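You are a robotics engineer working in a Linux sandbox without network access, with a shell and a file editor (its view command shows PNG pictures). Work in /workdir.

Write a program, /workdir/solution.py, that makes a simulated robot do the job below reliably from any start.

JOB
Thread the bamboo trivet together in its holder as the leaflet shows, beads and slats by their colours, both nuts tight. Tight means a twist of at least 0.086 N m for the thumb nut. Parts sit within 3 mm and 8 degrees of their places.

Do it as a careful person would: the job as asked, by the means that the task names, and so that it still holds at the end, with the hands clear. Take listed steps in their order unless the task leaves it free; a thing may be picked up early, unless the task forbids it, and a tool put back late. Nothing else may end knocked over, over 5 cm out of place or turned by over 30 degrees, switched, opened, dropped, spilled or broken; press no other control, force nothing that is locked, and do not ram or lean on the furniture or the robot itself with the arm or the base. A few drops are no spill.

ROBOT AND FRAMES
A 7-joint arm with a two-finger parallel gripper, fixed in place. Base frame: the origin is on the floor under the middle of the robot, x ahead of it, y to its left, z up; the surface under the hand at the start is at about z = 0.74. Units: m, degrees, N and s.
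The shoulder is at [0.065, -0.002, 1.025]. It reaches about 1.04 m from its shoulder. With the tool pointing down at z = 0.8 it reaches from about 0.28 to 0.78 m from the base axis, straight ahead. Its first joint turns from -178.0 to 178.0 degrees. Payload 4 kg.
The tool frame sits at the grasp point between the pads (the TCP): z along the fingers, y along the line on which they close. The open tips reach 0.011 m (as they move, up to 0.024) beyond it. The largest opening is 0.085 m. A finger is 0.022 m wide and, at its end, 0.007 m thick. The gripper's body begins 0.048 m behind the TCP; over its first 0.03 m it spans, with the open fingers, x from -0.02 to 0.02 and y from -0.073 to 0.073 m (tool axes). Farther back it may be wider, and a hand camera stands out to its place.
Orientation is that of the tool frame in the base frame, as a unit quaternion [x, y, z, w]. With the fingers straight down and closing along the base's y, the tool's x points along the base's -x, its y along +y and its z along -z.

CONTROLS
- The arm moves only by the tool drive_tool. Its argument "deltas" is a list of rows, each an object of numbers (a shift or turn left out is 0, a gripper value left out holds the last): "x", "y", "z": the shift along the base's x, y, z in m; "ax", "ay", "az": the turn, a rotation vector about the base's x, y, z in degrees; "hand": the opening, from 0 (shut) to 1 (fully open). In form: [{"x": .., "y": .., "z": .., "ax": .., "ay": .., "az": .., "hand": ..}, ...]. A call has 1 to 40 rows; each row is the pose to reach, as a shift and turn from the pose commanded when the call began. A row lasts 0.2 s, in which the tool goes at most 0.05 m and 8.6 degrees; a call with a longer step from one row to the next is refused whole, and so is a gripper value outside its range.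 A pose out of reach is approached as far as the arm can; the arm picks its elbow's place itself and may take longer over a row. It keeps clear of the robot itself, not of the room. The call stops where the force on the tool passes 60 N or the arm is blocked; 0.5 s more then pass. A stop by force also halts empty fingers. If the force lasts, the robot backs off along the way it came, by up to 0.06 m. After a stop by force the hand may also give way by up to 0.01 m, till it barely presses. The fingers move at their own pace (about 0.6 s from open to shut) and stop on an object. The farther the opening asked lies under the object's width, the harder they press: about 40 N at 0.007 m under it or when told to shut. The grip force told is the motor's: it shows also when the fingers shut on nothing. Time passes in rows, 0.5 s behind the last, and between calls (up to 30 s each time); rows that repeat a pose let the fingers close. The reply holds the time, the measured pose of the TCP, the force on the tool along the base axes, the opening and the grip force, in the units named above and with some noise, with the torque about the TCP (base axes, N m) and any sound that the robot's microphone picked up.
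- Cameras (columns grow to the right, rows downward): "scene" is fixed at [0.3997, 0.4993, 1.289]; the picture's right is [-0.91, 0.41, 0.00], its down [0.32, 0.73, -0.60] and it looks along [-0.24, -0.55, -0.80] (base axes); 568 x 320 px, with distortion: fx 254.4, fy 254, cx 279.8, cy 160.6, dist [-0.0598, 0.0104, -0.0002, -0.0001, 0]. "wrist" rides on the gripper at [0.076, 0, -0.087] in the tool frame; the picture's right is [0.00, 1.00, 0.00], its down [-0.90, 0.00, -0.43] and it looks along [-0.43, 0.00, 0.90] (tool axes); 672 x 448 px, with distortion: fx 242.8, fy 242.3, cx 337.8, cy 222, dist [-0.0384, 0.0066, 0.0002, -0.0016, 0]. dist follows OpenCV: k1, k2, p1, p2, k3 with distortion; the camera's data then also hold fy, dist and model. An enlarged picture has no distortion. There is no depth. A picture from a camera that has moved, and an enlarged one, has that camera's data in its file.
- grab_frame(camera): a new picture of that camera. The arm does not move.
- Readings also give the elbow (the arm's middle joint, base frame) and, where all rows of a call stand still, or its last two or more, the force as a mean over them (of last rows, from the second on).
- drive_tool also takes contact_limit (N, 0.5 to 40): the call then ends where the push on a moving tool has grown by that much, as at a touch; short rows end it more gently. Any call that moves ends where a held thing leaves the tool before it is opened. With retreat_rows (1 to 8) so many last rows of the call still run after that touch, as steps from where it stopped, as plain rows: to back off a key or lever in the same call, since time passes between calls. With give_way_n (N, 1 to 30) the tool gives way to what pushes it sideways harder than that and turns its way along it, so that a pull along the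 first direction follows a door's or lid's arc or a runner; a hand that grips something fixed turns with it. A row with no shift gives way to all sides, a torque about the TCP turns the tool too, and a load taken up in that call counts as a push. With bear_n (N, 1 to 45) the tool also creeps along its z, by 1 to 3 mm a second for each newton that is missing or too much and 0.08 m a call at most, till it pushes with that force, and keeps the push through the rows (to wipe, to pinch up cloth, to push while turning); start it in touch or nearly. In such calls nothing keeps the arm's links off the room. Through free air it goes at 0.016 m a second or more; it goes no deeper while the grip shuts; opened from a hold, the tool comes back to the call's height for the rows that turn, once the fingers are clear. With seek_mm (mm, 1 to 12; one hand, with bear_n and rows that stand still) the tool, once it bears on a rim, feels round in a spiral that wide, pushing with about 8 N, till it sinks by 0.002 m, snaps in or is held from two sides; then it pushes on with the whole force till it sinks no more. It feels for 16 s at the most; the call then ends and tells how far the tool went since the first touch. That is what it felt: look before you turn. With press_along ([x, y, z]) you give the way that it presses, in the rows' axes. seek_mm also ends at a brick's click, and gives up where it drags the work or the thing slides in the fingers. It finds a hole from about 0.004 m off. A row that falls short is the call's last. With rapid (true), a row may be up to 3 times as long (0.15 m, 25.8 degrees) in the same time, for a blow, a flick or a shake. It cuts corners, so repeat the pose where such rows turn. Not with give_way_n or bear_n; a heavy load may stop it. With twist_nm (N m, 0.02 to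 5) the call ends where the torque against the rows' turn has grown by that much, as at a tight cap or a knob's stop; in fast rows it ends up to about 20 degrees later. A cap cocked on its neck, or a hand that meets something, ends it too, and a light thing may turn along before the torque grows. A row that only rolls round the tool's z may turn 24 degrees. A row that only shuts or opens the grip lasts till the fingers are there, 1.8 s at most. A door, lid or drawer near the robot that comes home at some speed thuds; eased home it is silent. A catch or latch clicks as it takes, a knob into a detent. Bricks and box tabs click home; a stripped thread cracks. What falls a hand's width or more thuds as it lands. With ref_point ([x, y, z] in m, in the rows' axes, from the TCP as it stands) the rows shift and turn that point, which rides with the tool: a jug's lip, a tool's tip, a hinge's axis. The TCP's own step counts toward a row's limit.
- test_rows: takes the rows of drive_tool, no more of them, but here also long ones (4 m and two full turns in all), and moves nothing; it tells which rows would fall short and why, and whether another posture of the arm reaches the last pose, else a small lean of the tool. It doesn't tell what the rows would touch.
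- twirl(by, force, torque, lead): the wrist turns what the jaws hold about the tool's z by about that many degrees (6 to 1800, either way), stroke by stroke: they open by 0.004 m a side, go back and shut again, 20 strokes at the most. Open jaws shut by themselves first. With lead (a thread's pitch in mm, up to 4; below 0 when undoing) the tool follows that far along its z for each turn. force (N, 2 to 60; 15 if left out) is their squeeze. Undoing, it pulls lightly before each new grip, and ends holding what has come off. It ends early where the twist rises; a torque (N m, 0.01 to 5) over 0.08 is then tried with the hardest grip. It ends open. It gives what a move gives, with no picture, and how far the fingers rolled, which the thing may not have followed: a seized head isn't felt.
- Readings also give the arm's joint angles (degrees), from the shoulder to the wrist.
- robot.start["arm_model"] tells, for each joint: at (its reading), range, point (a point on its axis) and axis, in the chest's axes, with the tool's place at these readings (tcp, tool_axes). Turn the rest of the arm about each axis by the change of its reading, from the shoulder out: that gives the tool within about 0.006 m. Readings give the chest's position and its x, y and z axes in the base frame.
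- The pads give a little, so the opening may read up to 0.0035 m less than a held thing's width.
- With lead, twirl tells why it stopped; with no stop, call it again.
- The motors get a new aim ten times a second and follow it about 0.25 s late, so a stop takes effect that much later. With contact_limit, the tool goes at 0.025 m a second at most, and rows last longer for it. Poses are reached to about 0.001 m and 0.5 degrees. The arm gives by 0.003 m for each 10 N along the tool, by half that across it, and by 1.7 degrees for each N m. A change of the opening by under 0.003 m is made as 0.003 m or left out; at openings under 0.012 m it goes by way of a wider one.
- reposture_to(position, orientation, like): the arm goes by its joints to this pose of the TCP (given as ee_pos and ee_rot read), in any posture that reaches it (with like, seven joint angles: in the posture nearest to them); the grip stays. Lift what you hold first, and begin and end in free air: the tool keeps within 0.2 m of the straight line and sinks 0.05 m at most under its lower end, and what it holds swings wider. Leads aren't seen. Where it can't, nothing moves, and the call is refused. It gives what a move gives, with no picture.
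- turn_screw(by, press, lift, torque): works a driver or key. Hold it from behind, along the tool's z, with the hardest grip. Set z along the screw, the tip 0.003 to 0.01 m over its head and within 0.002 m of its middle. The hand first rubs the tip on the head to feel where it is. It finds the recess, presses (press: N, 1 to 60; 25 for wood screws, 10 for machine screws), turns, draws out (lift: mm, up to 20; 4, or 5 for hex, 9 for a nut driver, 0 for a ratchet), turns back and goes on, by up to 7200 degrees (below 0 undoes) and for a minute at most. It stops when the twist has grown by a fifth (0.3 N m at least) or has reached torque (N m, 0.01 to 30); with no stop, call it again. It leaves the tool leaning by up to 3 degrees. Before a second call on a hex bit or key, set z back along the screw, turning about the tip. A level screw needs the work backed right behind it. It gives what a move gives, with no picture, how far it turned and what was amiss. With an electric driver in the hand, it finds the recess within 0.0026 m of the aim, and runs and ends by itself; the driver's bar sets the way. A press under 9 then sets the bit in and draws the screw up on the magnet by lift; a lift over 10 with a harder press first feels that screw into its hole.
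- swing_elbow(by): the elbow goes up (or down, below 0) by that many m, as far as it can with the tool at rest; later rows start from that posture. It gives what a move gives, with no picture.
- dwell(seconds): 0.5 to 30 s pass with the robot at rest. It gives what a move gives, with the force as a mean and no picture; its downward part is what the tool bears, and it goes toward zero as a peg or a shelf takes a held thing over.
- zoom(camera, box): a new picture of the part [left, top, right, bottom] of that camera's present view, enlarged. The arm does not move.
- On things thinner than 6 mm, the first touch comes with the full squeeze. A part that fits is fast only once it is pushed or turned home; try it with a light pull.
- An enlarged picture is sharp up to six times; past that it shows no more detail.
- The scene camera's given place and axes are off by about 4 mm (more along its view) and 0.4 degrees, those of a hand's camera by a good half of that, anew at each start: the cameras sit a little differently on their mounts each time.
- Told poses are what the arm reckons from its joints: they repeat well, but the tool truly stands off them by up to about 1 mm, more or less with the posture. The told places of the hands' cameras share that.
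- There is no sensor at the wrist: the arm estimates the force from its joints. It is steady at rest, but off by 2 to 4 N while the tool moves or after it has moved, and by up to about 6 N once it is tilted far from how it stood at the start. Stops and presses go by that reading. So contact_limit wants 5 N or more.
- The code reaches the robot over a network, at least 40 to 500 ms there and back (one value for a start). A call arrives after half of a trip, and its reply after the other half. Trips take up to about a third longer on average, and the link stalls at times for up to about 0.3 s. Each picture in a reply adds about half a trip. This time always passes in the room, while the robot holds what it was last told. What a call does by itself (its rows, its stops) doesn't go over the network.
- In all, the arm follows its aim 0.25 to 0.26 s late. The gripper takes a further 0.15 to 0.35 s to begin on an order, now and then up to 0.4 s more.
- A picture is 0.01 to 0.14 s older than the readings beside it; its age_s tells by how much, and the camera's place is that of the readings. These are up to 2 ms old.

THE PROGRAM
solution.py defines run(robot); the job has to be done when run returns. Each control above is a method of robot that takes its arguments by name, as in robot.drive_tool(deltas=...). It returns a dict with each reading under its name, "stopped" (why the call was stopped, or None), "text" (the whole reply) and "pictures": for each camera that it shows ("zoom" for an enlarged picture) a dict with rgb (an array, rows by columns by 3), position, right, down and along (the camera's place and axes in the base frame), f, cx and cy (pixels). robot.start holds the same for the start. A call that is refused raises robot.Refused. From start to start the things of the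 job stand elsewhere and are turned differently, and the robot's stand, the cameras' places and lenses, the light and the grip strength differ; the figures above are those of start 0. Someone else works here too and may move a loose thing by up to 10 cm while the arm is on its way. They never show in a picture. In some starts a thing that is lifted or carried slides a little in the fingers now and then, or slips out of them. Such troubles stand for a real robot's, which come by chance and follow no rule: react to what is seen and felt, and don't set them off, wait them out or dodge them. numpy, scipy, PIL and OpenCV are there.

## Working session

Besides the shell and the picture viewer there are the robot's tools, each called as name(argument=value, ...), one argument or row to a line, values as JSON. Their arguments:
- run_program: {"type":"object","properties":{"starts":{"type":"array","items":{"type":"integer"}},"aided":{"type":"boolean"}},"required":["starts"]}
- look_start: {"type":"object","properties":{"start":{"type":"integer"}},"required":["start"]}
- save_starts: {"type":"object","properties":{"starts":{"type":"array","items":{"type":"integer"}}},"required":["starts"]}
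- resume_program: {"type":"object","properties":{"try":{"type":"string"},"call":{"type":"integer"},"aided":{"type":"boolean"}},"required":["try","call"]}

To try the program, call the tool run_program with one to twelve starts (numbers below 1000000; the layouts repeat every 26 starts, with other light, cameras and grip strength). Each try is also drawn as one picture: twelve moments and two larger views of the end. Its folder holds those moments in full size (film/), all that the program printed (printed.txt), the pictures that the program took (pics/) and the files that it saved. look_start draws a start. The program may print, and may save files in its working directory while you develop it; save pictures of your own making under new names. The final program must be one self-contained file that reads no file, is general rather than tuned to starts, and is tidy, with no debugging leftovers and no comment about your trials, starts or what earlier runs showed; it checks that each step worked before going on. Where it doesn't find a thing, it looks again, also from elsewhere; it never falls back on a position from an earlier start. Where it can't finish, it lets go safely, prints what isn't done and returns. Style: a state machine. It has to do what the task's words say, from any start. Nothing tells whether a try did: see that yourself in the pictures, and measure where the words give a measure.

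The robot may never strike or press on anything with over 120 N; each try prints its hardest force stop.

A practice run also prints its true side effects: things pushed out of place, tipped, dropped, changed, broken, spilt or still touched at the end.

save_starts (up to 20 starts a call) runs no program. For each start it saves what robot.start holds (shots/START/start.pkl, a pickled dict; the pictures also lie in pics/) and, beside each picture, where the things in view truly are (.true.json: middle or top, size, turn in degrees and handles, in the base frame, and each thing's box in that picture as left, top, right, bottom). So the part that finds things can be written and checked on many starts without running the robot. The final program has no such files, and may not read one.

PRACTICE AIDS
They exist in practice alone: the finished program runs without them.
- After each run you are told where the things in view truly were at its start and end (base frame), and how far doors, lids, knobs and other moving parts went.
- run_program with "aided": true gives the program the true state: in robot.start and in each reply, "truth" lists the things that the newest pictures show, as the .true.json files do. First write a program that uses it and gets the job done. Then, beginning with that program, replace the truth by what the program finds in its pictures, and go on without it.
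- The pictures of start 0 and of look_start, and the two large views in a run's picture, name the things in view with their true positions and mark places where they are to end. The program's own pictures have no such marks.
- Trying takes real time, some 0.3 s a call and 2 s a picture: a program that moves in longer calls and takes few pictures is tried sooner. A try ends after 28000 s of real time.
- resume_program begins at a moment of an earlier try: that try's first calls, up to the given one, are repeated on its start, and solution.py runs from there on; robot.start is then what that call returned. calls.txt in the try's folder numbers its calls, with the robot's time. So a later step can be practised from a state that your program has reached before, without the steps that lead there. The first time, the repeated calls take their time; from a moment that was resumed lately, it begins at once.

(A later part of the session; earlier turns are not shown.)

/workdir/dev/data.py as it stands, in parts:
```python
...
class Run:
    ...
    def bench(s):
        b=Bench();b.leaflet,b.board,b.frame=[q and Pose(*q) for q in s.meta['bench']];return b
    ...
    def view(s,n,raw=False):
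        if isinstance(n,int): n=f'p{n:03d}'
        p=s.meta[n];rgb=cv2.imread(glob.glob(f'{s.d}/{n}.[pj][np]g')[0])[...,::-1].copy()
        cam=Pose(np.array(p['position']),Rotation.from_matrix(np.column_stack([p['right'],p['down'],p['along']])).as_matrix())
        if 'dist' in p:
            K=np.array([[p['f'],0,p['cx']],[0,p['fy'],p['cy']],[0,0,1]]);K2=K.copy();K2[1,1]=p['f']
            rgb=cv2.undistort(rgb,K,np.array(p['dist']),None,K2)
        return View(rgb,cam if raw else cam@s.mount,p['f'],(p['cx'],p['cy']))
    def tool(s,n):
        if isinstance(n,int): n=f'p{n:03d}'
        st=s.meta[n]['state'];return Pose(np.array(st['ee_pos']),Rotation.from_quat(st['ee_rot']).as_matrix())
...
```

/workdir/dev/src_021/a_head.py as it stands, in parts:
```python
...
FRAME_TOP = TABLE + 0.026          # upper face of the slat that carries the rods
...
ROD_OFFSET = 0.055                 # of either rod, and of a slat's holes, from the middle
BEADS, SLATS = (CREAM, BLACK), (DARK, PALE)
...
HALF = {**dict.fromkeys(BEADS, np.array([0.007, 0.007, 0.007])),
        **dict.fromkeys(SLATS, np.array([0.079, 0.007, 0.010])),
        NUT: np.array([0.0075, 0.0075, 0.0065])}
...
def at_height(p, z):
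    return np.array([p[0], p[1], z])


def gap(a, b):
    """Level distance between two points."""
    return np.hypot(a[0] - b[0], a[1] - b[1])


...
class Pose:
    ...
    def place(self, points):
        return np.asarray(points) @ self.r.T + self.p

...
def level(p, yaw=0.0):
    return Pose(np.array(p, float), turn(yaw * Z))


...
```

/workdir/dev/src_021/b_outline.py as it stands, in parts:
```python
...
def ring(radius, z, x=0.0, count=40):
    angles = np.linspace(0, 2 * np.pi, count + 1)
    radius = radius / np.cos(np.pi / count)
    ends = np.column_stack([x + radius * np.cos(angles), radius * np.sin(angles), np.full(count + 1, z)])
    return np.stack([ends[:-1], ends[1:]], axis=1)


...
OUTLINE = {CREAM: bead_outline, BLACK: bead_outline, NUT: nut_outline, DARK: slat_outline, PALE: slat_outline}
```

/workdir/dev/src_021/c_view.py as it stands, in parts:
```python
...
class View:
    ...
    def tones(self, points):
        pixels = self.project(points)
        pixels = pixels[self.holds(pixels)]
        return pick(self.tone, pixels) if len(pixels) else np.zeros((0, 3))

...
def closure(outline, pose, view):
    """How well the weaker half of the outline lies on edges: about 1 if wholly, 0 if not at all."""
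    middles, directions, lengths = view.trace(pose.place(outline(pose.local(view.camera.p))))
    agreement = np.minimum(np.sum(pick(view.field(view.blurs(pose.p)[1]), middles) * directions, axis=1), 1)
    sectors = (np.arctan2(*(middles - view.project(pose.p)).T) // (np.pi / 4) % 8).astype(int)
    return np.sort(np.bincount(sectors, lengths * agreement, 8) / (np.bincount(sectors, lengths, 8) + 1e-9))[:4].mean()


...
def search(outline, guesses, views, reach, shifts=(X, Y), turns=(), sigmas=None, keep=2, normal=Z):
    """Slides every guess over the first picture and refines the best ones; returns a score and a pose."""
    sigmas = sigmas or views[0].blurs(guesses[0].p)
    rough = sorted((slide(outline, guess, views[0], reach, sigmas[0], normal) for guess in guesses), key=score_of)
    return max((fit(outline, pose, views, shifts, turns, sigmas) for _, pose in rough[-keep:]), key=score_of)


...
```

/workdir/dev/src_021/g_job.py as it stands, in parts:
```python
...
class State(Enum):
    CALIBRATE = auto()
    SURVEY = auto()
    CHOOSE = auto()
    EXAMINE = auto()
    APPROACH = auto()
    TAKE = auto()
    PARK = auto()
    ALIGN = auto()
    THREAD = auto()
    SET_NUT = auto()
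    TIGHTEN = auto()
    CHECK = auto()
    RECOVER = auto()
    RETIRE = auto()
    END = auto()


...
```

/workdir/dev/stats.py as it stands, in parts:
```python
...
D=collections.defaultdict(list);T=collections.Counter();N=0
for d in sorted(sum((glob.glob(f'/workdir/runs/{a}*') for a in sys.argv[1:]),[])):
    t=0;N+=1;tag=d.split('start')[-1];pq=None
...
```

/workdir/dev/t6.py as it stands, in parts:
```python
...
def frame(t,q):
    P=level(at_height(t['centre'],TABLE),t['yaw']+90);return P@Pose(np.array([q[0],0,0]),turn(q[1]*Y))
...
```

```bash
cd /workdir/dev; python3 lg.py 021_start11 56 61 260 | grep -v zoom; echo; python3 lg.py 021_start4 171 186 150 | grep -v STATE; echo; python3 lg.py 021_start4 86 90 150| grep -v STATE; echo; python3 lg.py 021_start8 110 120 200 | grep '^#' | grep -v zoom | sed 's/F \[.*q/q/'; grep -h "let go" ../runs/021*/log.txt | sort -k3 -n | tail -4
```

```text
rod 0.7407 [ 0.37 -0.34  0.  ]
STATE THREAD [(cream bead 1)]
#57 131.2 drive 4 [583.5 -220.7 943.3] [-0.0 37.0 -0.1] F [0.7 -0.5 0.6] w 0.0139 31 q [-47 26 -19 108 -36 17 64]
#58 133.8 drive 9 [583.7 -220.7 924.2] [0.1 37.2 -0.1] F [0.5 0.6 4.8] w 0.0139 30.7 q [-49 28 -22 109 -37 13 67]
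#59 135.3 drive 22 [586.0 -220.1 923.9] [0.1 37.9 -0.5] F [-0.3 0.9 -0.6] w 0.0139 30.5 q [-50 29 -24 110 -37 12 67] row 3: TOUCH
let go 125.3
#60 137.2 drive 3 [586.1 -220.1 923.9] [0.1 37.9 -0.5] F [-0.1 0.8 -0.6] w 0.026 0 q [-50 29 -24 110 -37 12 67]
#61 138.6 drive 3 [586.1 -220.1 994.5] [0.1 37.9 -0.5] F [0.7 -1.8 1.2] w 0.026 0 q [-44 21 -15 104 -32 25 58]
STATE CHECK [(cream bead 1)]

#171 341.5 drive 9 [541.6 -223.6 920.0] [-89.7 0.7 0.4] F [0.8 0.7 3.4] w 0.014 41.6 row 9: TOUCH
caught 0.8943
#172 345.2 drive 15 [540.7 -223.1 920.4] [-89.8 0.1 0.1] F [1.7 0.1 4.7] w 0.014 41.8
#173 346.5 drive 3 [541.6 -223.2 919.0] [-89.8 0.4 0.2] F [2.2 1.3 9.3] w 0.014 41.6
caught 0.8933
#174 350.2 drive 15 [540.6 -223.6 918.6] [-89.4 0.2 -0.1] F [0.9 1.2 7.0] w 0.014 42.2
#175 351.3 drive 2 [541.6 -223.6 918.4] [-89.8 0.4 0.1] F [0.4 1.8 10.9] w 0.014 41.8
#176 352.7 drive 14 [541.7 -223.6 918.1] [-89.8 0.1 0.1] F [1.6 1.0 3.1] w 0.014 41.5 row 3: TOUCH
let go 77.38
#177 354.2 drive 3 [540.5 -223.5 918.0] [-89.8 -0.4 0.1] F [1.1 2.0 2.2] w 0.0257 0
#178 355.5 drive 3 [540.1 -223.4 994.1] [-89.8 -0.3 0.0] F [2.6 1.3 1.4] w 0.0257 0
#179 360.9 drive 21 [371.0 -168.5 915.2] [37.2 19.7 -0.2] F [0.8 1.2 2.1] w 0.0397 0
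#180 zoom
seat 0.2822 0.03664 [ 3.53 -2.97  0.  ]
#181 364.6 drive 12 [618.5 -345.2 992.8] [34.1 -0.4 -0.1] F [1.9 1.9 1.1] w 0.0397 0
#182 365.9 drive 3 [619.1 -345.2 935.6] [34.2 -0.3 -0.2] F [1.7 2.8 2.4] w 0.0397 0
#183 zoom
seat 0.4155 0.06206 [ 6.27 -0.49  0.  ]
chosen <cream bead [506.1 -66.2 747.0] t0 h0 s0.65> [-38.44  37.    -0.  ] 0.031
#184 370.5 drive 15 [499.6 -61.8 993.5] [-38.7 37.2 0.1] F [0.7 0.6 2.8] w 0.0308 0
#185 371.6 drive 2 [500.1 -61.9 1019.4] [-38.5 37.1 0.1] F [0.3 2.7 1.6] w 0.0308 0
#186 375.1 repos 0 [499.7 -61.7 1019.5] [-38.5 36.9 0.1] F [1.5 1.1 0.6] w 0.0308 0.1

#86 177.7 drive 15 [437.6 -1.0 808.0] [-50.7 37.1 0.0] F [1.3 1.4 4.1] w 0.0308 0.1
#87 zoom (black bead [0.443 -0.008 0.747] 84.0 0)
close <black bead [443.4 -7.1 747.0] t0 h0 s0.79>
#88 180.6 drive 2 [438.5 -1.4 790.0] [-51.2 37.1 0.1] F [1.0 1.8 3.0] w 0.0308 0.1
#89 182.5 drive 6 [438.7 -1.3 768.5] [-51.2 37.1 0.1] F [0.2 0.5 3.3] w 0.0308 0
#90 184.2 drive 3 [438.6 -1.3 768.5] [-51.2 37.1 0.1] F [0.3 0.4 3.4] w 0 34.3
MISHAP the black bead is not in the fingers

#110 216.5 drive 6 [532.8 -280.8 995.0] [0.3 36.8 0.0] q [-91 54 -91 103 -116 -47 166]
#111 219.2 drive 8 [365.0 -219.8 897.5] [29.6 20.3 -0.1] q [-87 93 -127 118 -104 -104 175]
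#112 220.9 drive 5 [365.1 -219.0 1019.5] [29.6 20.2 -0.1] q [-85 79 -136 105 -116 -109 175]
#113 222.2 drive 3 [365.0 -219.2 1019.0] [29.5 20.2 -0.1] q [-85 79 -136 105 -116 -109 175]
#114 223.9 drive 5 [365.3 -219.2 897.9] [29.5 20.1 0.0] q [-86 93 -128 118 -104 -105 175]
#116 229 drive 18 [640.8 230.1 807.9] [31.8 37.0 0.1] q [-21 98 -103 105 -57 -80 130]
#117 231 drive 7 [641.2 230.4 1019.6] [31.9 37.0 0.1] q [-18 77 -118 93 -78 -90 136]
#118 241.1 repos 0 [641.3 230.5 1019.3] [31.8 36.9 0.3] q [24 23 10 94 -28 29 36]
#119 242.3 drive 3 [641.4 230.4 1019.3] [31.8 36.9 0.3] q [24 23 10 94 -28 29 36]
#120 244.4 drive 7 [640.8 230.0 808.2] [31.7 37.2 -0.0] q [2 46 -22 107 -34 -8 54]
let go 1.679
let go 42.73
let go 77.38
let go 125.3
```

```bash
cd /workdir/dev; python3 lg.py 021_start17 346 363 330 | grep -v STATE | sed 's/ q \[[^]]*\]//'
```

```text
#346 zoom (thumb nut [0.588 -0.281 0.974] -131.0 0)
held 0.8797 [ 0.37 -0.54 20.15] 0
#347 742.8 drive 3 [566.5 -264.8 947.8] [19.9 -0.1 -0.1] F [-0.2 -1.3 2.2] w 0.0148 36
#348 zoom (pale slat [0.59 -0.225 0.891] -90.0 0) (thumb nut [0.567 -0.264 0.928] -131.0 0)
#349 744.8 drive 3 [582.6 -310.0 947.5] [19.9 -0.1 -0.1] F [-0.2 0.5 0.6] w 0.0148 35.9
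#350 zoom (thumb nut [0.583 -0.309 0.927] -131.0 0)
rod 0.6725 [2.21 1.   1.73]
#351 747.4 drive 5 [590.2 -281.3 939.8] [19.3 -0.1 0.1] F [-0.1 -0.6 2.0] w 0.0148 35.8
#352 749.6 drive 7 [591.1 -281.7 935.6] [19.5 0.1 -0.1] F [-0.3 -0.1 2.2] w 0.0148 35.7 row 7: TOUCH
sunk True 1.789
#353 755.5 drive 25 [589.6 -280.4 934.6] [-140.1 -0.0 -0.0] F [-0.4 -0.4 1.2] w 0.0148 35.7
#354 757.2 drive 4 [590.0 -280.0 935.0] [-160.1 -0.1 0.2] F [-0.5 0.9 1.5] w 0.0148 36.2
#355 759.1 drive 3 [589.9 -280.1 934.9] [-160.1 -0.1 0.2] F [-0.6 0.9 1.7] w 0.0227 0.1
#356 760.6 drive 3 [590.1 -281.1 933.6] [-160.1 -0.1 0.1] F [0.4 -0.9 2.0] w 0.0227 0.1
#357 832.4 twirl 0 [589.4 -280.4 932.5] [149.6 -0.5 0.8] F [-0.9 -0.4 1.8] w 0.0241 0 fingers rolled: 950.0 strokes: 6
rolled 1130 False
#358 833.9 drive 3 [589.6 -280.3 931.2] [149.6 0.1 -0.1] F [-1.0 -1.8 1.3] w 0.0241 0
#359 904.9 twirl 0 [589.1 -281.5 930.2] [149.7 -0.6 -0.5] F [0.1 0.5 2.0] w 0.0241 0.1 fingers rolled: 900.0 strokes: 6
rolled 2030 False
#360 906.4 drive 3 [590.2 -281.4 930.6] [149.7 0.1 0.1] F [-0.5 -0.1 1.3] w 0.0241 0
#361 944.8 twirl 0 [589.7 -280.9 930.7] [-118.6 -0.6 -0.2] F [-1.2 -0.7 2.4] w 0.0235 0 fingers rolled: 322.0 strokes: 4 stopped: the twist at the wrist rose to the torque asked for
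rolled 2352 True
#362 946.3 drive 3 [590.4 -280.6 929.4] [-118.6 0.1 0.1] F [-0.5 -1.3 1.8] w 0.0235 0.1
#363 957.8 twirl 0 [590.2 -280.3 929.7] [-121.4 0.1 -0.1] F [-0.9 0.3 2.7] w 0.0227 0 fingers rolled: 2.0 strokes: 2 stopped: the twist at the wrist rose to the torque asked for
rolled 2354 True
```

```bash
cd /workdir/dev; cat > t14.py <<'E'
from data import *
import re,collections
from multiprocessing import Pool
cv2.setNumThreads(1)
def one(d):
    r=Run(d);b=r.bench();D=[];top=FRAME_TOP;cur=None
    for l in open(d+'/log.txt'):
        w=l.split()
        if w[0]=='STATE':
            st=w[1];todo=eval(l[l.index('['):])
            if cur and todo!=cur and cur[0][1]>=0: top+=2*HALF[cur[0][0]][2]
            cur=todo
        m=re.match(r'  #(\d+) zoom',l)
        if not m: continue
        n=int(m[1]);kind,side=cur[0];tag=f'{r.n}#{n}'
        if st=='CHECK':
            v=r.view(n);seat=at_height(b.frame.place(side*ROD_OFFSET*X),top+HALF[kind][2])
            for name,dz in(('true',0),('false',2*HALF[kind][2])):
                s,p=search(OUTLINE[kind],[Pose(seat+dz*Z,b.frame.r)],[v],.005);D+=[(f'clos {name} {kind}',closure(OUTLINE[kind],p,v),tag)]
                if not dz: D+=[('off',np.linalg.norm(p.p-seat)*1000,tag)]
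        if st=='APPROACH':
            v=r.view(n);T=[t for t in r.meta[f'p{n:03d}']['truth'] if t['name']==kind and gap(t['centre'],r.tool(n).p)<.025 and t['tilt']%180<10]
            for t in T[:1]:
                p=np.array(t['centre'])
                if kind in SLATS:
                    P=level(p,t['yaw']);x=np.linspace(-.07,.07,29)
                    own=np.median(v.tones(P.place([(a,0,.01) for a in x])),0);around=np.median(v.tones(P.place([(a,s,-.01) for a in x for s in(-.02,.02)])),0)
                else:
                    own=np.median(v.tones(p+ring(.005,.004).mean(1)),0);around=np.median(v.tones(p+ring(.016,0.).mean(1)),0)
                D+=[(f'{c} {kind}',x,tag) for c,x in zip(('light','red','yellow'),own-around)]
    return D
D=collections.defaultdict(list)
with Pool(2) as p:
    for R in p.imap(one,sorted(sum((glob.glob(f'/workdir/runs/{a}*') for a in sys.argv[1:]),[]))):
        for k,x,t in R:D[k].append((x,t))
for k in sorted(D):
    v=sorted(D[k]);print(k,len(v),np.percentile([x for x,_ in v],[0,3,10,50,90,97,100]),v[0][1],v[-1][1])
E
python3 t14.py 021 | tr -s ' '; python3 stats.py 018_start[069] 2>&1 | grep "^q\|repos"
```

```text
clos false black bead 48 [-0.09 -0.06 -0.03 0.01 0.1 0.14 0.18] 8#273 11#183
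clos false cream bead 48 [-0.12 -0.08 -0.05 -0. 0.13 0.14 0.18] 3#191 1#209
clos false dark slat 24 [-0.05 -0.04 -0.01 0.04 0.1 0.11 0.13] 8#230 3#256
clos false pale slat 25 [-0.09 -0.03 0.01 0.06 0.14 0.17 0.17] 5#414 11#204
clos false thumb nut 24 [-0.05 -0.03 -0.02 0.02 0.2 0.21 0.24] 2#363 17#367
clos true black bead 48 [0.35 0.41 0.45 0.49 0.53 0.55 0.56] 1#115 4#304
clos true cream bead 48 [0.36 0.41 0.43 0.49 0.56 0.57 0.57] 17#43 8#186
clos true dark slat 24 [0.41 0.45 0.55 0.69 0.82 0.86 0.87] 17#87 14#263
clos true pale slat 25 [0.04 0.04 0.78 0.87 0.91 0.92 0.94] 4#180 7#176
clos true thumb nut 24 [0.58 0.59 0.6 0.65 0.72 0.74 0.75] 1#361 11#436
light black bead 51 [-1.04 -1.03 -1.01 -0.84 -0.69 -0.68 -0.67] 12#264 3#93
light cream bead 47 [0.1 0.1 0.11 0.14 0.43 0.44 0.44] 17#164 5#191
light dark slat 31 [-0.93 -0.88 -0.71 -0.57 -0.43 -0.36 -0.19] 10#203 11#267
light pale slat 36 [-0.41 -0.39 -0.2 -0.09 0.01 0.04 0.12] 10#290 11#357
light thumb nut 31 [-1.08 -0.99 -0.72 -0.48 -0.01 0.08 0.13] 12#415 2#365
off 169 [0.13 0.41 0.66 1.77 3.35 4.11 6.57] 10#176 4#183
red black bead 51 [-0.03 -0.03 -0.01 0.18 0.22 0.23 0.23] 5#361 4#258
red cream bead 47 [-0.01 0. 0.01 0.02 0.22 0.23 0.23] 5#28 12#167
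red dark slat 31 [0.08 0.11 0.12 0.14 0.17 0.17 0.18] 8#65 7#216
red pale slat 36 [0.11 0.11 0.12 0.15 0.17 0.18 0.19] 3#319 5#381
red thumb nut 31 [0.16 0.17 0.17 0.21 0.24 0.26 0.29] 17#369 2#336
yellow black bead 51 [-0.08 -0.07 -0.06 0.03 0.1 0.11 0.13] 12#90 11#162
yellow cream bead 47 [0.03 0.03 0.04 0.05 0.19 0.2 0.2 ] 8#189 10#45
yellow dark slat 31 [0.01 0.01 0.01 0.03 0.06 0.07 0.08] 11#102 14#232
yellow pale slat 36 [0.23 0.23 0.24 0.28 0.31 0.33 0.33] 2#315 8#276
yellow thumb nut 31 [0.64 0.65 0.68 0.75 0.87 0.89 0.9 ] 5#445 4#343
q2 1490 [ 0. 15. 32. 62. 80.] 0#419 6#561
q3 1490 [ 0.  3. 18. 44. 91.] 0#138 0#311
q5 1490 [  0.   3.  26.  72. 137.] 0#110 0#169
q7 1490 [  0.   10.   67.  116.1 175. ] 0#395 9#510
repos ALIGN 6 [1.3  1.35 2.25 3.   3.2 ] 9#187 6#481
repos APPROACH 11 [1.3 1.5 2.1 4.  8.9] 0#422 9#203
repos CHECK 2 [0.9  1.11 1.95 2.79 3.  ] 6#343 0#857
repos PARK 3 [1.4  1.6  2.4  3.36 3.6 ] 0#259 0#282
repos SURVEY 3 [1.8  2.24 4.   6.88 7.6 ] 0#37 0#312
repos TIGHTEN 6 [2.  3.5 6.  8.5 9. ] 6#654 9#484
```

```bash
cd /workdir/dev && wc -l src/* && cat build.sh && cat src/a_head.py src/e_arm.py
```

```text
  145 src/a_head.py
  110 src/b_outline.py
  154 src/c_view.py
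  210 src/d_find.py
  189 src/e_arm.py
  173 src/f_plan.py
  440 src/g_job.py
   42 src/z_dev.py
 1463 total
#!/bin/bash
# build.sh dev [extra.py] | final
cd /workdir/dev
if [ "$1" = final ]; then cat src/[a-h]_*.py | grep -v '#D$' > ../solution.py; else cat src/[a-h]_*.py src/z_dev.py $2 > ../solution.py; fi
python3 -m py_compile ../solution.py && rm -rf ../__pycache__; wc -l ../solution.py
"""Threads the slatted bamboo trivet together in its holder and tightens both thumb nuts.

Everything is found with the wrist camera by fitting the outlines of the known parts to the
pictures. Units are metres, degrees and newtons; poses are given in the robot's base frame.
"""
from contextlib import suppress
from dataclasses import dataclass
from enum import Enum, auto
from itertools import permutations, product

import cv2
import numpy as np
from scipy import ndimage, optimize
from scipy.spatial.transform import Rotation

# ------------------------------------------------------------------------------------ the kit

CREAM, BLACK, DARK, PALE, NUT = "cream bead", "black bead", "dark slat", "pale slat", "thumb nut"
LEAFLET_STEPS = (CREAM, DARK, BLACK, PALE, CREAM, DARK, BLACK, PALE, NUT)

TABLE = 0.740
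BOARD_TOP = TABLE + 0.008
FRAME_TOP = TABLE + 0.026          # upper face of the slat that carries the rods
ROD_TIP = TABLE + 0.169
ROD_SHOULDER = TABLE + 0.156       # the thread ends here in a small step
ROD_OFFSET = 0.055                 # of either rod, and of a slat's holes, from the middle

BEADS, SLATS = (CREAM, BLACK), (DARK, PALE)

# Half sizes in each thing's own frame; a part's z runs along its holes, a nut's to its closed end.
HALF = {**dict.fromkeys(BEADS, np.array([0.007, 0.007, 0.007])),
        **dict.fromkeys(SLATS, np.array([0.079, 0.007, 0.010])),
        NUT: np.array([0.0075, 0.0075, 0.0065])}
BOARD_HALF = np.array([0.115, 0.055, 0.004])
HOLDER_HALF = np.array([0.116, 0.035, 0.006])
LEAFLET_HALF = np.array([0.0, 0.210, 0.152])
LEAFLET_LEAN = 29.0

# Light, red and yellow tones as against the table's.
TONES = {"table": (0.0, 0.0, 0.0), "shade": (-0.35, -0.04, -0.07), "holder": (-0.7, -0.04, -0.1),
         "board": (-0.32, -0.21, -0.14), DARK: (-0.75, 0.18, 0.05), PALE: (-0.2, 0.18, 0.31),
         NUT: (-0.43, 0.17, 0.69)}

X, Y, Z = np.eye(3)
CORNERS = np.array(list(product((1, -1), repeat=3)))


# ----------------------------------------------------------------------------------- geometry

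def unit(v):
    return v / np.linalg.norm(v)


def turn(vector):
    """Rotation matrix for a rotation vector in degrees."""
    return cv2.Rodrigues(np.radians(np.asarray(vector, float)))[0]


def squared(rotation):
    """The nearest rotation that has one of its axes plumb."""
    axis = rotation[:, np.argmax(np.abs(rotation[2]))]
    return Rotation.align_vectors([Z], [axis * np.sign(axis[2])])[0].as_matrix() @ rotation


def heading(v):
    return np.degrees(np.arctan2(v[1], v[0]))


def angle_between(a, b):
    return np.degrees(np.arctan2(np.linalg.norm(np.cross(a, b)), a @ b))


def wrap(angle, period=360.0):
    return (angle + period / 2) % period - period / 2


def at_height(p, z):
    return np.array([p[0], p[1], z])


def gap(a, b):
    """Level distance between two points."""
    return np.hypot(a[0] - b[0], a[1] - b[1])


@dataclass(eq=False)
class Pose:
    p: np.ndarray
    r: np.ndarray

    def place(self, points):
        return np.asarray(points) @ self.r.T + self.p

    def local(self, points):
        return (np.asarray(points) - self.p) @ self.r

    def __matmul__(self, other):
        return Pose(self.place(other.p), self.r @ other.r)

    def inverse(self):
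        return Pose(-self.p @ self.r, self.r.T)

    def shifted(self, by):
        return Pose(self.p + by, self.r)


def level(p, yaw=0.0):
    return Pose(np.array(p, float), turn(yaw * Z))


@dataclass(eq=False)
class Box:
    pose: Pose
    half: np.ndarray

    def distance(self, points):
        beyond = np.abs(self.pose.local(points)) - self.half
        return np.linalg.norm(np.maximum(beyond, 0), axis=-1) + np.minimum(beyond.max(axis=-1), 0)

    def corners(self, margin=0.0):
        return self.pose.place(CORNERS * (np.asarray(self.half) + margin))

    def spine(self):
        return self.pose.place(np.outer(np.linspace(-1, 1, 9), self.half * X))


@dataclass(eq=False)
class Part:
    kind: str
    pose: Pose
    score: float = 1.0

    @property
    def box(self):
        return Box(self.pose, HALF[self.kind])

    @property
    def turns_needed(self):
        """How many quarter turns in the hand it takes till the part stands as it is threaded."""
        up = self.pose.r[2]
        if self.kind in SLATS:
            return (1, 2, 0)[np.argmax(np.abs(up))]
        return 1 if abs(up[2]) < 0.7 else 2 * int(self.kind == NUT and up[2] < 0)


# ------------------------------------------------------------------------------------ the arm

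FULL_OPENING = 0.085
FINGERTIP = 0.024                  # beyond the TCP, with the fingers nearly shut
PAD_HALF = 0.011
TRAVEL_HEIGHT = ROD_TIP + 0.085
SWING_HEIGHT = ROD_TIP + 0.11      # for moves by the joints, in which the hand may sink


class Mishap(Exception):
    """A step did not go as planned."""


def attitude(yaw, tilt=0.0, roll=0.0):
    """The hand pointing down with its camera toward yaw; a tilt above 0 brings the camera on top."""
    return turn(yaw * Z) @ turn(roll * X) @ turn(-tilt * Y) @ turn(180 * X)


def attitude_angles(rotation):
    yaw, roll, pitch = Rotation.from_matrix(rotation @ turn(180 * X)).as_euler("ZXY", degrees=True)
    return np.array([yaw, -pitch, roll])


def camera_pose(picture):
    axes = np.column_stack([picture["right"], picture["down"], picture["along"]])
    return Pose(np.array(picture["position"]), Rotation.from_matrix(axes).as_matrix())


class Arm:
    """Moves the hand through absolute poses and takes pictures with its camera."""

    UPPER_ARM, FOREARM, HAND = 0.4208, 0.3143, 0.3095

    def __init__(self, robot):
        self.robot, self.reply = robot, robot.start
        self.aim = self.pose
        self.lens = robot.start["pictures"]["wrist"]
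        self.mount = self.pose.inverse() @ camera_pose(self.lens)
        self.mount_error = level((0, 0, 0))
        joints = robot.start["arm_model"]["point"]
        self.shoulder = at_height(joints[0], joints[1][2]) + robot.start["chest position"]

    @property
    def pose(self):
        return Pose(np.array(self.reply["ee_pos"]), Rotation.from_quat(self.reply["ee_rot"]).as_matrix())

    @property
    def holding(self):
        return self.reply["grip_force"] > 5 and 0.008 < self.reply["grip_width"] < 0.025

    def call(self, control, **arguments):
        self.reply = {**self.reply, **getattr(self.robot, control)(**arguments)}
        return self.reply

    def bearing(self, p):
        return heading(p - self.shoulder)

    def wrist(self, tool):
        return tool.p - self.HAND * tool.r[:, 2] - self.shoulder

    def reaches(self, tool):
        wrist = self.wrist(tool)
        span = np.linalg.norm(wrist)
        if not 0.285 < span < 0.718 or np.hypot(*wrist[:2]) < 0.2:
            return False
        bend = np.arccos((span ** 2 + self.UPPER_ARM ** 2 - self.FOREARM ** 2) / (2 * span * self.UPPER_ARM))
        elbow = turn(np.degrees(bend) * unit(np.cross(wrist, Z))) @ wrist * self.UPPER_ARM / span
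        twist = wrap(attitude_angles(tool.r)[0] - heading(wrist))
        return angle_between(wrist - elbow, tool.r[:, 2]) < 110 and abs(twist) < 150

    def within_reach(self, tool):
        """The nearest pose at the same height and in the same attitude that the arm reaches."""
        outward = unit(at_height(self.wrist(tool), 0))
        options = (tool.shifted(outward * by) for by in sorted(np.arange(-25, 13) / 100, key=abs))
        return next(filter(self.reaches, options), tool)

    def above(self, tool, height=TRAVEL_HEIGHT):
        return self.within_reach(Pose(at_height(tool.p, max(tool.p[2], height)), tool.r))

    def crossing(self, goal, height, step=0.035):
        """The poses that lead from over the present place to over the goal, nowhere below this height."""
        start = self.above(self.aim, height)
        return [start] + [self.within_reach(pose) for pose in self.path(start, self.above(goal, height), step)]

    def path(self, start, goal, step):
        """Poses along a straight line, turning the way that keeps the last joint within its range."""
        ends = np.array([attitude_angles(pose.r) for pose in (start, goal)])
        bearings = np.array([heading(self.wrist(pose)) for pose in (start, goal)])
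        short_way = wrap(ends[1, 0] - ends[0, 0])
        ends[:, 0] = ends[0, 0] + (0, short_way) if abs(short_way) < 40 else bearings + wrap(ends[:, 0] - bearings)
        count = int(max(np.linalg.norm(goal.p - start.p) / step, np.linalg.norm(ends[1] - ends[0]) / 7.0)) + 1
        return [Pose(p, attitude(*angles))
                for p, angles in zip(np.linspace(start.p, goal.p, count + 1), np.linspace(*ends, count + 1))][1:]

    def move(self, *goals, step=0.04, opening=None, limit=None):
        """Goes through the goals. With a force limit, returns whether a touch ended the move."""
        poses = [pose for start, goal in zip((self.aim,) + goals, goals) for pose in self.path(start, goal, step)]
        hand = {} if opening is None else {"hand": opening / FULL_OPENING}
        guard = {} if limit is None else {"contact_limit": limit}
        for first in range(0, len(poses), 24):
            chunk = poses[first:first + 24]
            rows = [{**self.row(pose), **hand} for pose in chunk + chunk[-1:]]
            stopped = self.call("drive_tool", deltas=rows, **guard)["stopped"]
            if stopped:
                self.aim = self.pose
                if limit is None:
                    raise Mishap(stopped)
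                return True
            self.aim = chunk[-1]
            if not self.is_at(self.aim):
                break
        self.follow(0.35)
        return False

    def row(self, pose):
        rotation = Rotation.from_matrix(pose.r @ self.aim.r.T).as_rotvec(degrees=True)
        return dict(zip(("x", "y", "z", "ax", "ay", "az"), map(float, (*(pose.p - self.aim.p), *rotation))))

    def follow(self, share):
        """Draws the reckoned aim toward the measured pose, so that no offset builds up between them."""
        error = np.array(list(self.row(self.pose).values()))
        if np.linalg.norm(error[:3]) > 0.004 or np.linalg.norm(error[3:]) > 2:
            share = 1.0
        self.aim = Pose(self.aim.p + share * error[:3], turn(share * error[3:]) @ self.aim.r)

    def is_at(self, tool):
        return np.linalg.norm(self.pose.p - tool.p) < 0.004 and np.trace(self.pose.r.T @ tool.r) > 2.998

    def reposture(self, tool):
        """Goes to a pose in free air by the joints, with the elbow up, if there is such a way."""
        bearing = heading(self.wrist(tool))
        like = [bearing, 20, 0, 90, 0, 60, wrap(attitude_angles(tool.r)[0] - bearing)]
        with suppress(self.robot.Refused):
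            self.call("reposture_to", position=tool.p.tolist(), like=list(map(float, like)),
                      orientation=Rotation.from_matrix(tool.r).as_quat().tolist())
            self.aim = tool if self.is_at(tool) else self.pose

    def rise(self, height=TRAVEL_HEIGHT):
        if self.aim.p[2] < height - 0.005:
            self.move(self.above(self.aim, height))

    def is_cramped(self):
        joints = np.abs(self.reply["joint angles"])
        return joints[2] > 55 or joints[4] > 135 or joints[6] > 165

    def go(self, goal, opening=None, height=TRAVEL_HEIGHT):
        """Goes to the goal by way of this height, and into a better posture if that is needed."""
        self.move(*self.crossing(goal, height), opening=opening)
        if self.is_cramped() or not self.is_at(self.above(goal, height)):
            self.rise(SWING_HEIGHT)
            self.reposture(self.aim)
            self.move(*self.crossing(goal, SWING_HEIGHT))
            if not self.is_at(self.above(goal, SWING_HEIGHT)):
                self.reposture(self.above(goal, SWING_HEIGHT))
            if not self.is_at(self.above(goal, SWING_HEIGHT)):
                raise Mishap("the arm fell short of its goal")
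        if not self.is_at(goal):
            self.move(goal)

    def open_to(self, opening):
        self.call("drive_tool", deltas=[{"hand": opening / FULL_OPENING}] * 3)

    def shut(self):
        self.open_to(0.0)

    def zoom(self, box):
        picture = self.call("zoom", camera="wrist", box=[int(round(edge)) for edge in box])["pictures"]["zoom"]
        return View(np.asarray(picture["rgb"]), camera_pose(picture) @ self.mount_error,
                    picture["f"], (picture["cx"], picture["cy"]))

    def look(self, point, radius):
        """An enlarged picture that takes in a ball round the point."""
        q = (self.pose @ self.mount @ self.mount_error).local(point)
        offset = q[:2] / q[2]
        square, (k1, k2) = offset @ offset, self.lens["dist"][:2]
        middle = self.lens["f"] * offset * (1 + k1 * square + k2 * square ** 2) + (self.lens["cx"], self.lens["cy"])
        size = np.array(self.lens["rgb"].shape[1::-1])
        half = size * np.clip(self.lens["f"] * radius / q[2] / size[1], 1 / 12, 1 / 2.1)
        middle = np.clip(middle, half, size - half)
        return self.zoom((*(middle - half), *(middle + half)))

    def wide_look(self):
        picture = self.call("grab_frame", camera="wrist")["pictures"]["wrist"]
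        f, fy, cx, cy = (self.lens[key] for key in ("f", "fy", "cx", "cy"))
        lens, ideal = (np.array([[f, 0, cx], [0, down, cy], [0, 0, 1]]) for down in (fy, f))
        rgb = cv2.undistort(np.asarray(picture["rgb"]), lens, np.array(self.lens["dist"]), None, ideal)
        return View(rgb, camera_pose(picture) @ self.mount_error, f, (cx, cy))
```

```bash
cd /workdir/dev && cat src/f_plan.py
```

```text
# ----------------------------------------------------------------------------------- planning

# With these tilts a part is threaded; a bead's puts the camera straight over its bore.
WORKING_TILT = {**dict.fromkeys(BEADS, 37), **dict.fromkeys(SLATS, 0), NUT: 0}
TURNING_TILTS = (52, -38)          # a quarter turn apart, and both clear of the table
HOVER = 0.04


@dataclass(eq=False)
class Hold:
    tool: Pose
    opening: float

    @property
    def hover(self):
        return self.tool.shifted(HOVER * Z)

    @property
    def lowest(self):
        middles, radii = hand_balls(self.opening)
        return np.min(self.tool.place(middles)[:, 2] - radii)


def hand_balls(opening):
    """Middles and radii of balls that fill the hand and the wrist, in the tool frame."""
    w = 500 * opening
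    half = [(x, w + 3.75, z, 3.75) for x in (-8, 0, 8) for z in (20.5, 13, 6, -1, -9)]
    half += [(x, y, z, r) for x in (-6, 6) for y, z, r in
             ((w + 8, 4, 7), (w + 13, -8, 8), (w + 22, -30, 13), (46, -46, 14), (56, -62, 14), (54, -80, 14))]
    half += [(0, 25, -68, 20), (55, 28, -155, 24)]
    middle = [(0, 0, -68, 20), (83, 0, -101, 21), (55, 0, -122, 14), (-38, 0, -100, 22), (55, 0, -155, 24)]
    middle += [(0, 0, -115, 42)] + [(0, 0, z, 47) for z in range(-150, -320, -40)]
    balls = np.vstack([half, np.multiply(half, (1, -1, 1, 1)), middle]) / 1000
    return balls[:, :3], balls[:, 3]


def grasp(part, yaw, tilt, roll=0.0, ahead=0.0):
    """The tool pose that takes a resting part as low as the fingertips may go."""
    rotation = attitude(yaw, tilt, roll)
    depth = min(np.abs(part.pose.r[2]) @ HALF[part.kind] - 0.0023, 0.007)
    across = -0.00011 * tilt if part.turns_needed else np.clip(-0.000175 * tilt, -0.007, 0.007)
    droop = max(-rotation[2] @ (x - across, y, 0) for x in (-PAD_HALF, PAD_HALF) for y in (-0.02, 0.02))
    along = FINGERTIP + (depth - droop) / rotation[2, 2]
    return Pose(part.pose.p + turn(yaw * Z) @ X * ahead - rotation @ (across, 0, along), rotation)


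class Planner:
    """Chooses hand poses that the arm reaches without touching anything."""

    def __init__(self, arm, bench):
        self.arm, self.bench = arm, bench

    def fits(self, hold, boxes, margin):
        """Whether the hand can come down to this pose from travel height."""
        if not (self.arm.reaches(hold.tool) and self.arm.reaches(hold.hover) and hold.lowest > TABLE + 0.001):
            return False
        middles, radii = hand_balls(hold.opening)
        way = np.vstack([np.linspace(hold.tool.p, hold.hover.p, 3),
                         np.linspace(hold.hover.p, self.arm.above(hold.hover).p, 5)[1:]])
        middles = middles @ hold.tool.r.T + way[:, None] + margin * Z
        radii = radii + np.where(radii > 0.01, 0.004 + 2 * margin, margin)
        nearest_first = sorted(boxes, key=lambda box: gap(box.pose.p, hold.tool.p))
        return all(np.all(box.distance(middles) > radii) for box in nearest_first)

    def crossing_height(self, goal, load):
        """The least height at which the hand and its load, a box in the tool frame, pass freely to a goal."""
        middles, radii = hand_balls(0.04)
        if load:
            middles, radii = np.vstack([middles, load.spine()]), np.append(radii, np.full(9, 0.01))
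        boxes = self.bench.obstacles()
        for height in np.arange(min(self.arm.aim.p[2], goal.p[2]), TRAVEL_HEIGHT, 0.04):
            balls = np.array([pose.place(middles) for pose in self.arm.crossing(goal, height, 0.015)])
            headroom = balls[..., 2] - radii - TABLE
            room = radii + np.clip(0.25 * headroom, 0.012, 0.035)
            if headroom.min() > 0.03 and all(np.all(box.distance(balls) > room) for box in boxes):
                return height
        return TRAVEL_HEIGHT

    def yaws(self, part):
        """Headings of the hand from which a part can be gripped, the easiest first."""
        bearing = self.arm.bearing(part.pose.p)
        x, y, z = part.pose.r.T
        if part.kind in SLATS:
            options = heading(z if part.turns_needed == 2 else y) + np.array([90, -90])
        elif part.turns_needed == 1:
            options = heading(z) + np.array([0, 180])
        else:
            options = bearing + np.arange(-150, 151, 10)
        return sorted(options, key=lambda yaw: abs(wrap(yaw - bearing)))

    def useful_grasps(self, part):
        """Grasps from which the part can be threaded, or else turned a quarter nearer to that."""
        if not part.turns_needed:
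            return [grasp(part, yaw, WORKING_TILT[part.kind]) for yaw in self.yaws(part)]
        options = []
        for ahead, yaw, (tilt, after) in product((0, 0.003, -0.003), self.yaws(part), permutations(TURNING_TILTS)):
            turned = attitude(yaw, after) @ attitude(yaw, tilt).T @ part.pose.r
            if Part(part.kind, Pose(part.pose.p, turned)).turns_needed < part.turns_needed:
                options.append(grasp(part, yaw, tilt, ahead=ahead))
        return options

    def carrying_grasps(self, part):
        """Grasps that only serve to bring the part to a better place."""
        long = part.kind in SLATS and part.turns_needed != 1
        rolls = (0, 8, -8, 16, -16, 24, -24) if long else (0,)
        aheads = (0, 0.025, -0.025, 0.05, -0.05) if long else (0, 0.003, -0.003)
        yaws = self.yaws(part)
        if part.turns_needed == 1 and part.kind not in SLATS:
            yaws += [yaw + 90 for yaw in yaws]
        options = sorted(product(yaws, (0, 10, 20, -20, 37, -37, 52), rolls, aheads),
                         key=lambda option: np.abs(option[1:]) @ (1, 4, 800))
        return [grasp(part, *option) for option in options]

    def hold(self, part, grasps, boxes):
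        """The first of the grasps that has room, with a wide opening if possible."""
        width = 0.020 if part.kind in SLATS and part.turns_needed == 2 else 0.015
        for slack, margin in ((0.016, 0.004), (0.009, 0.003), (0.007, 0.0005)):
            for tool in grasps:
                if self.fits(Hold(tool, width + slack), boxes, margin):
                    return Hold(tool, width + slack)
        return None

    def pick(self, parts):
        """The part that is best taken next and the hold to take it with, or None."""
        for grasps in (self.useful_grasps, self.carrying_grasps):
            for part in sorted(parts, key=lambda part: (part.score < 0.45, part.turns_needed, -part.score)):
                hold = self.hold(part, grasps(part), self.bench.obstacles(apart_from=part))
                if hold:
                    return part, hold
        return None

    def parking(self, kind, grip):
        """A free place, and a hold there, to set the held part down so that it is better to take."""
        boxes = self.bench.obstacles()
        tilt = attitude_angles(self.arm.pose.r)[1]
        postures = [squared(attitude(0, tilt + quarter) @ grip.r) for quarter in (0, 90, -90) if -50 < tilt + quarter < 70]
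        posture = min(postures, key=lambda r: Part(kind, Pose(np.zeros(3), r)).turns_needed)
        start = self.arm.pose.p
        places = [np.array([x, self.bench.frame.p[1] + y, TABLE])
                  for x, y in product(np.arange(0.40, 0.73, 0.025), np.arange(-0.32, 0.58, 0.025))]
        for place in sorted(places, key=lambda p: gap(p, start) + 0.7 * abs(gap(p, self.arm.shoulder) - 0.55)):
            if gap(place, self.arm.shoulder) > 0.68 or any(box.distance(place) < 0.04 for box in boxes):
                continue
            for side in (0, 30, -30, 60, -60, 90, -90, 120, -120):
                part = Part(kind, self.bench.rest(kind, place, turn((self.arm.bearing(place) + side) * Z) @ posture))
                spine = part.box.spine()
                hold = Hold(part.pose @ grip.inverse(), 0.032)
                hold.tool.p[2] += max(0.0, TABLE + 0.0025 - hold.lowest)
                if (all(box.distance(spine).min() > 0.03 for box in boxes) and self.fits(hold, boxes, 0.004)
                        and self.hold(part, self.useful_grasps(part), boxes)):
                    return part, hold
        return None

    def threading_yaw(self, tool_at, seat, yaws):
        """The first heading with which the hand has room from the rod's tip down to the seat."""
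        boxes = [box for box in self.bench.obstacles() if gap(box.pose.p, seat) > 0.06]
        for yaw in yaws:
            if all(self.fits(Hold(tool_at(at_height(seat, z), yaw), 0.026), boxes, 0.002) for z in (seat[2], ROD_TIP)):
                return yaw
        return yaws[0]

    def vantage(self, target, eyes):
        """A tool pose that has the camera at one of the places and the target in plain view."""
        boxes = self.bench.obstacles()
        for eye, side, tilt in product(eyes, (0, 30, -30, 60, -60, 90, -90, 130, -130), (20, 37, 0, 55, 70, -20)):
            rotation = attitude(self.arm.bearing(eye) + side, tilt)
            tool = Pose(eye - rotation @ self.arm.mount.p, rotation)
            x, y, z = (tool @ self.arm.mount).local(target)
            if abs(x) < 0.8 * z and -0.65 * z < y < -0.05 * z and self.fits(Hold(tool, 0.04), boxes, 0.012):
                return tool
        raise Mishap("no place to look from")
```

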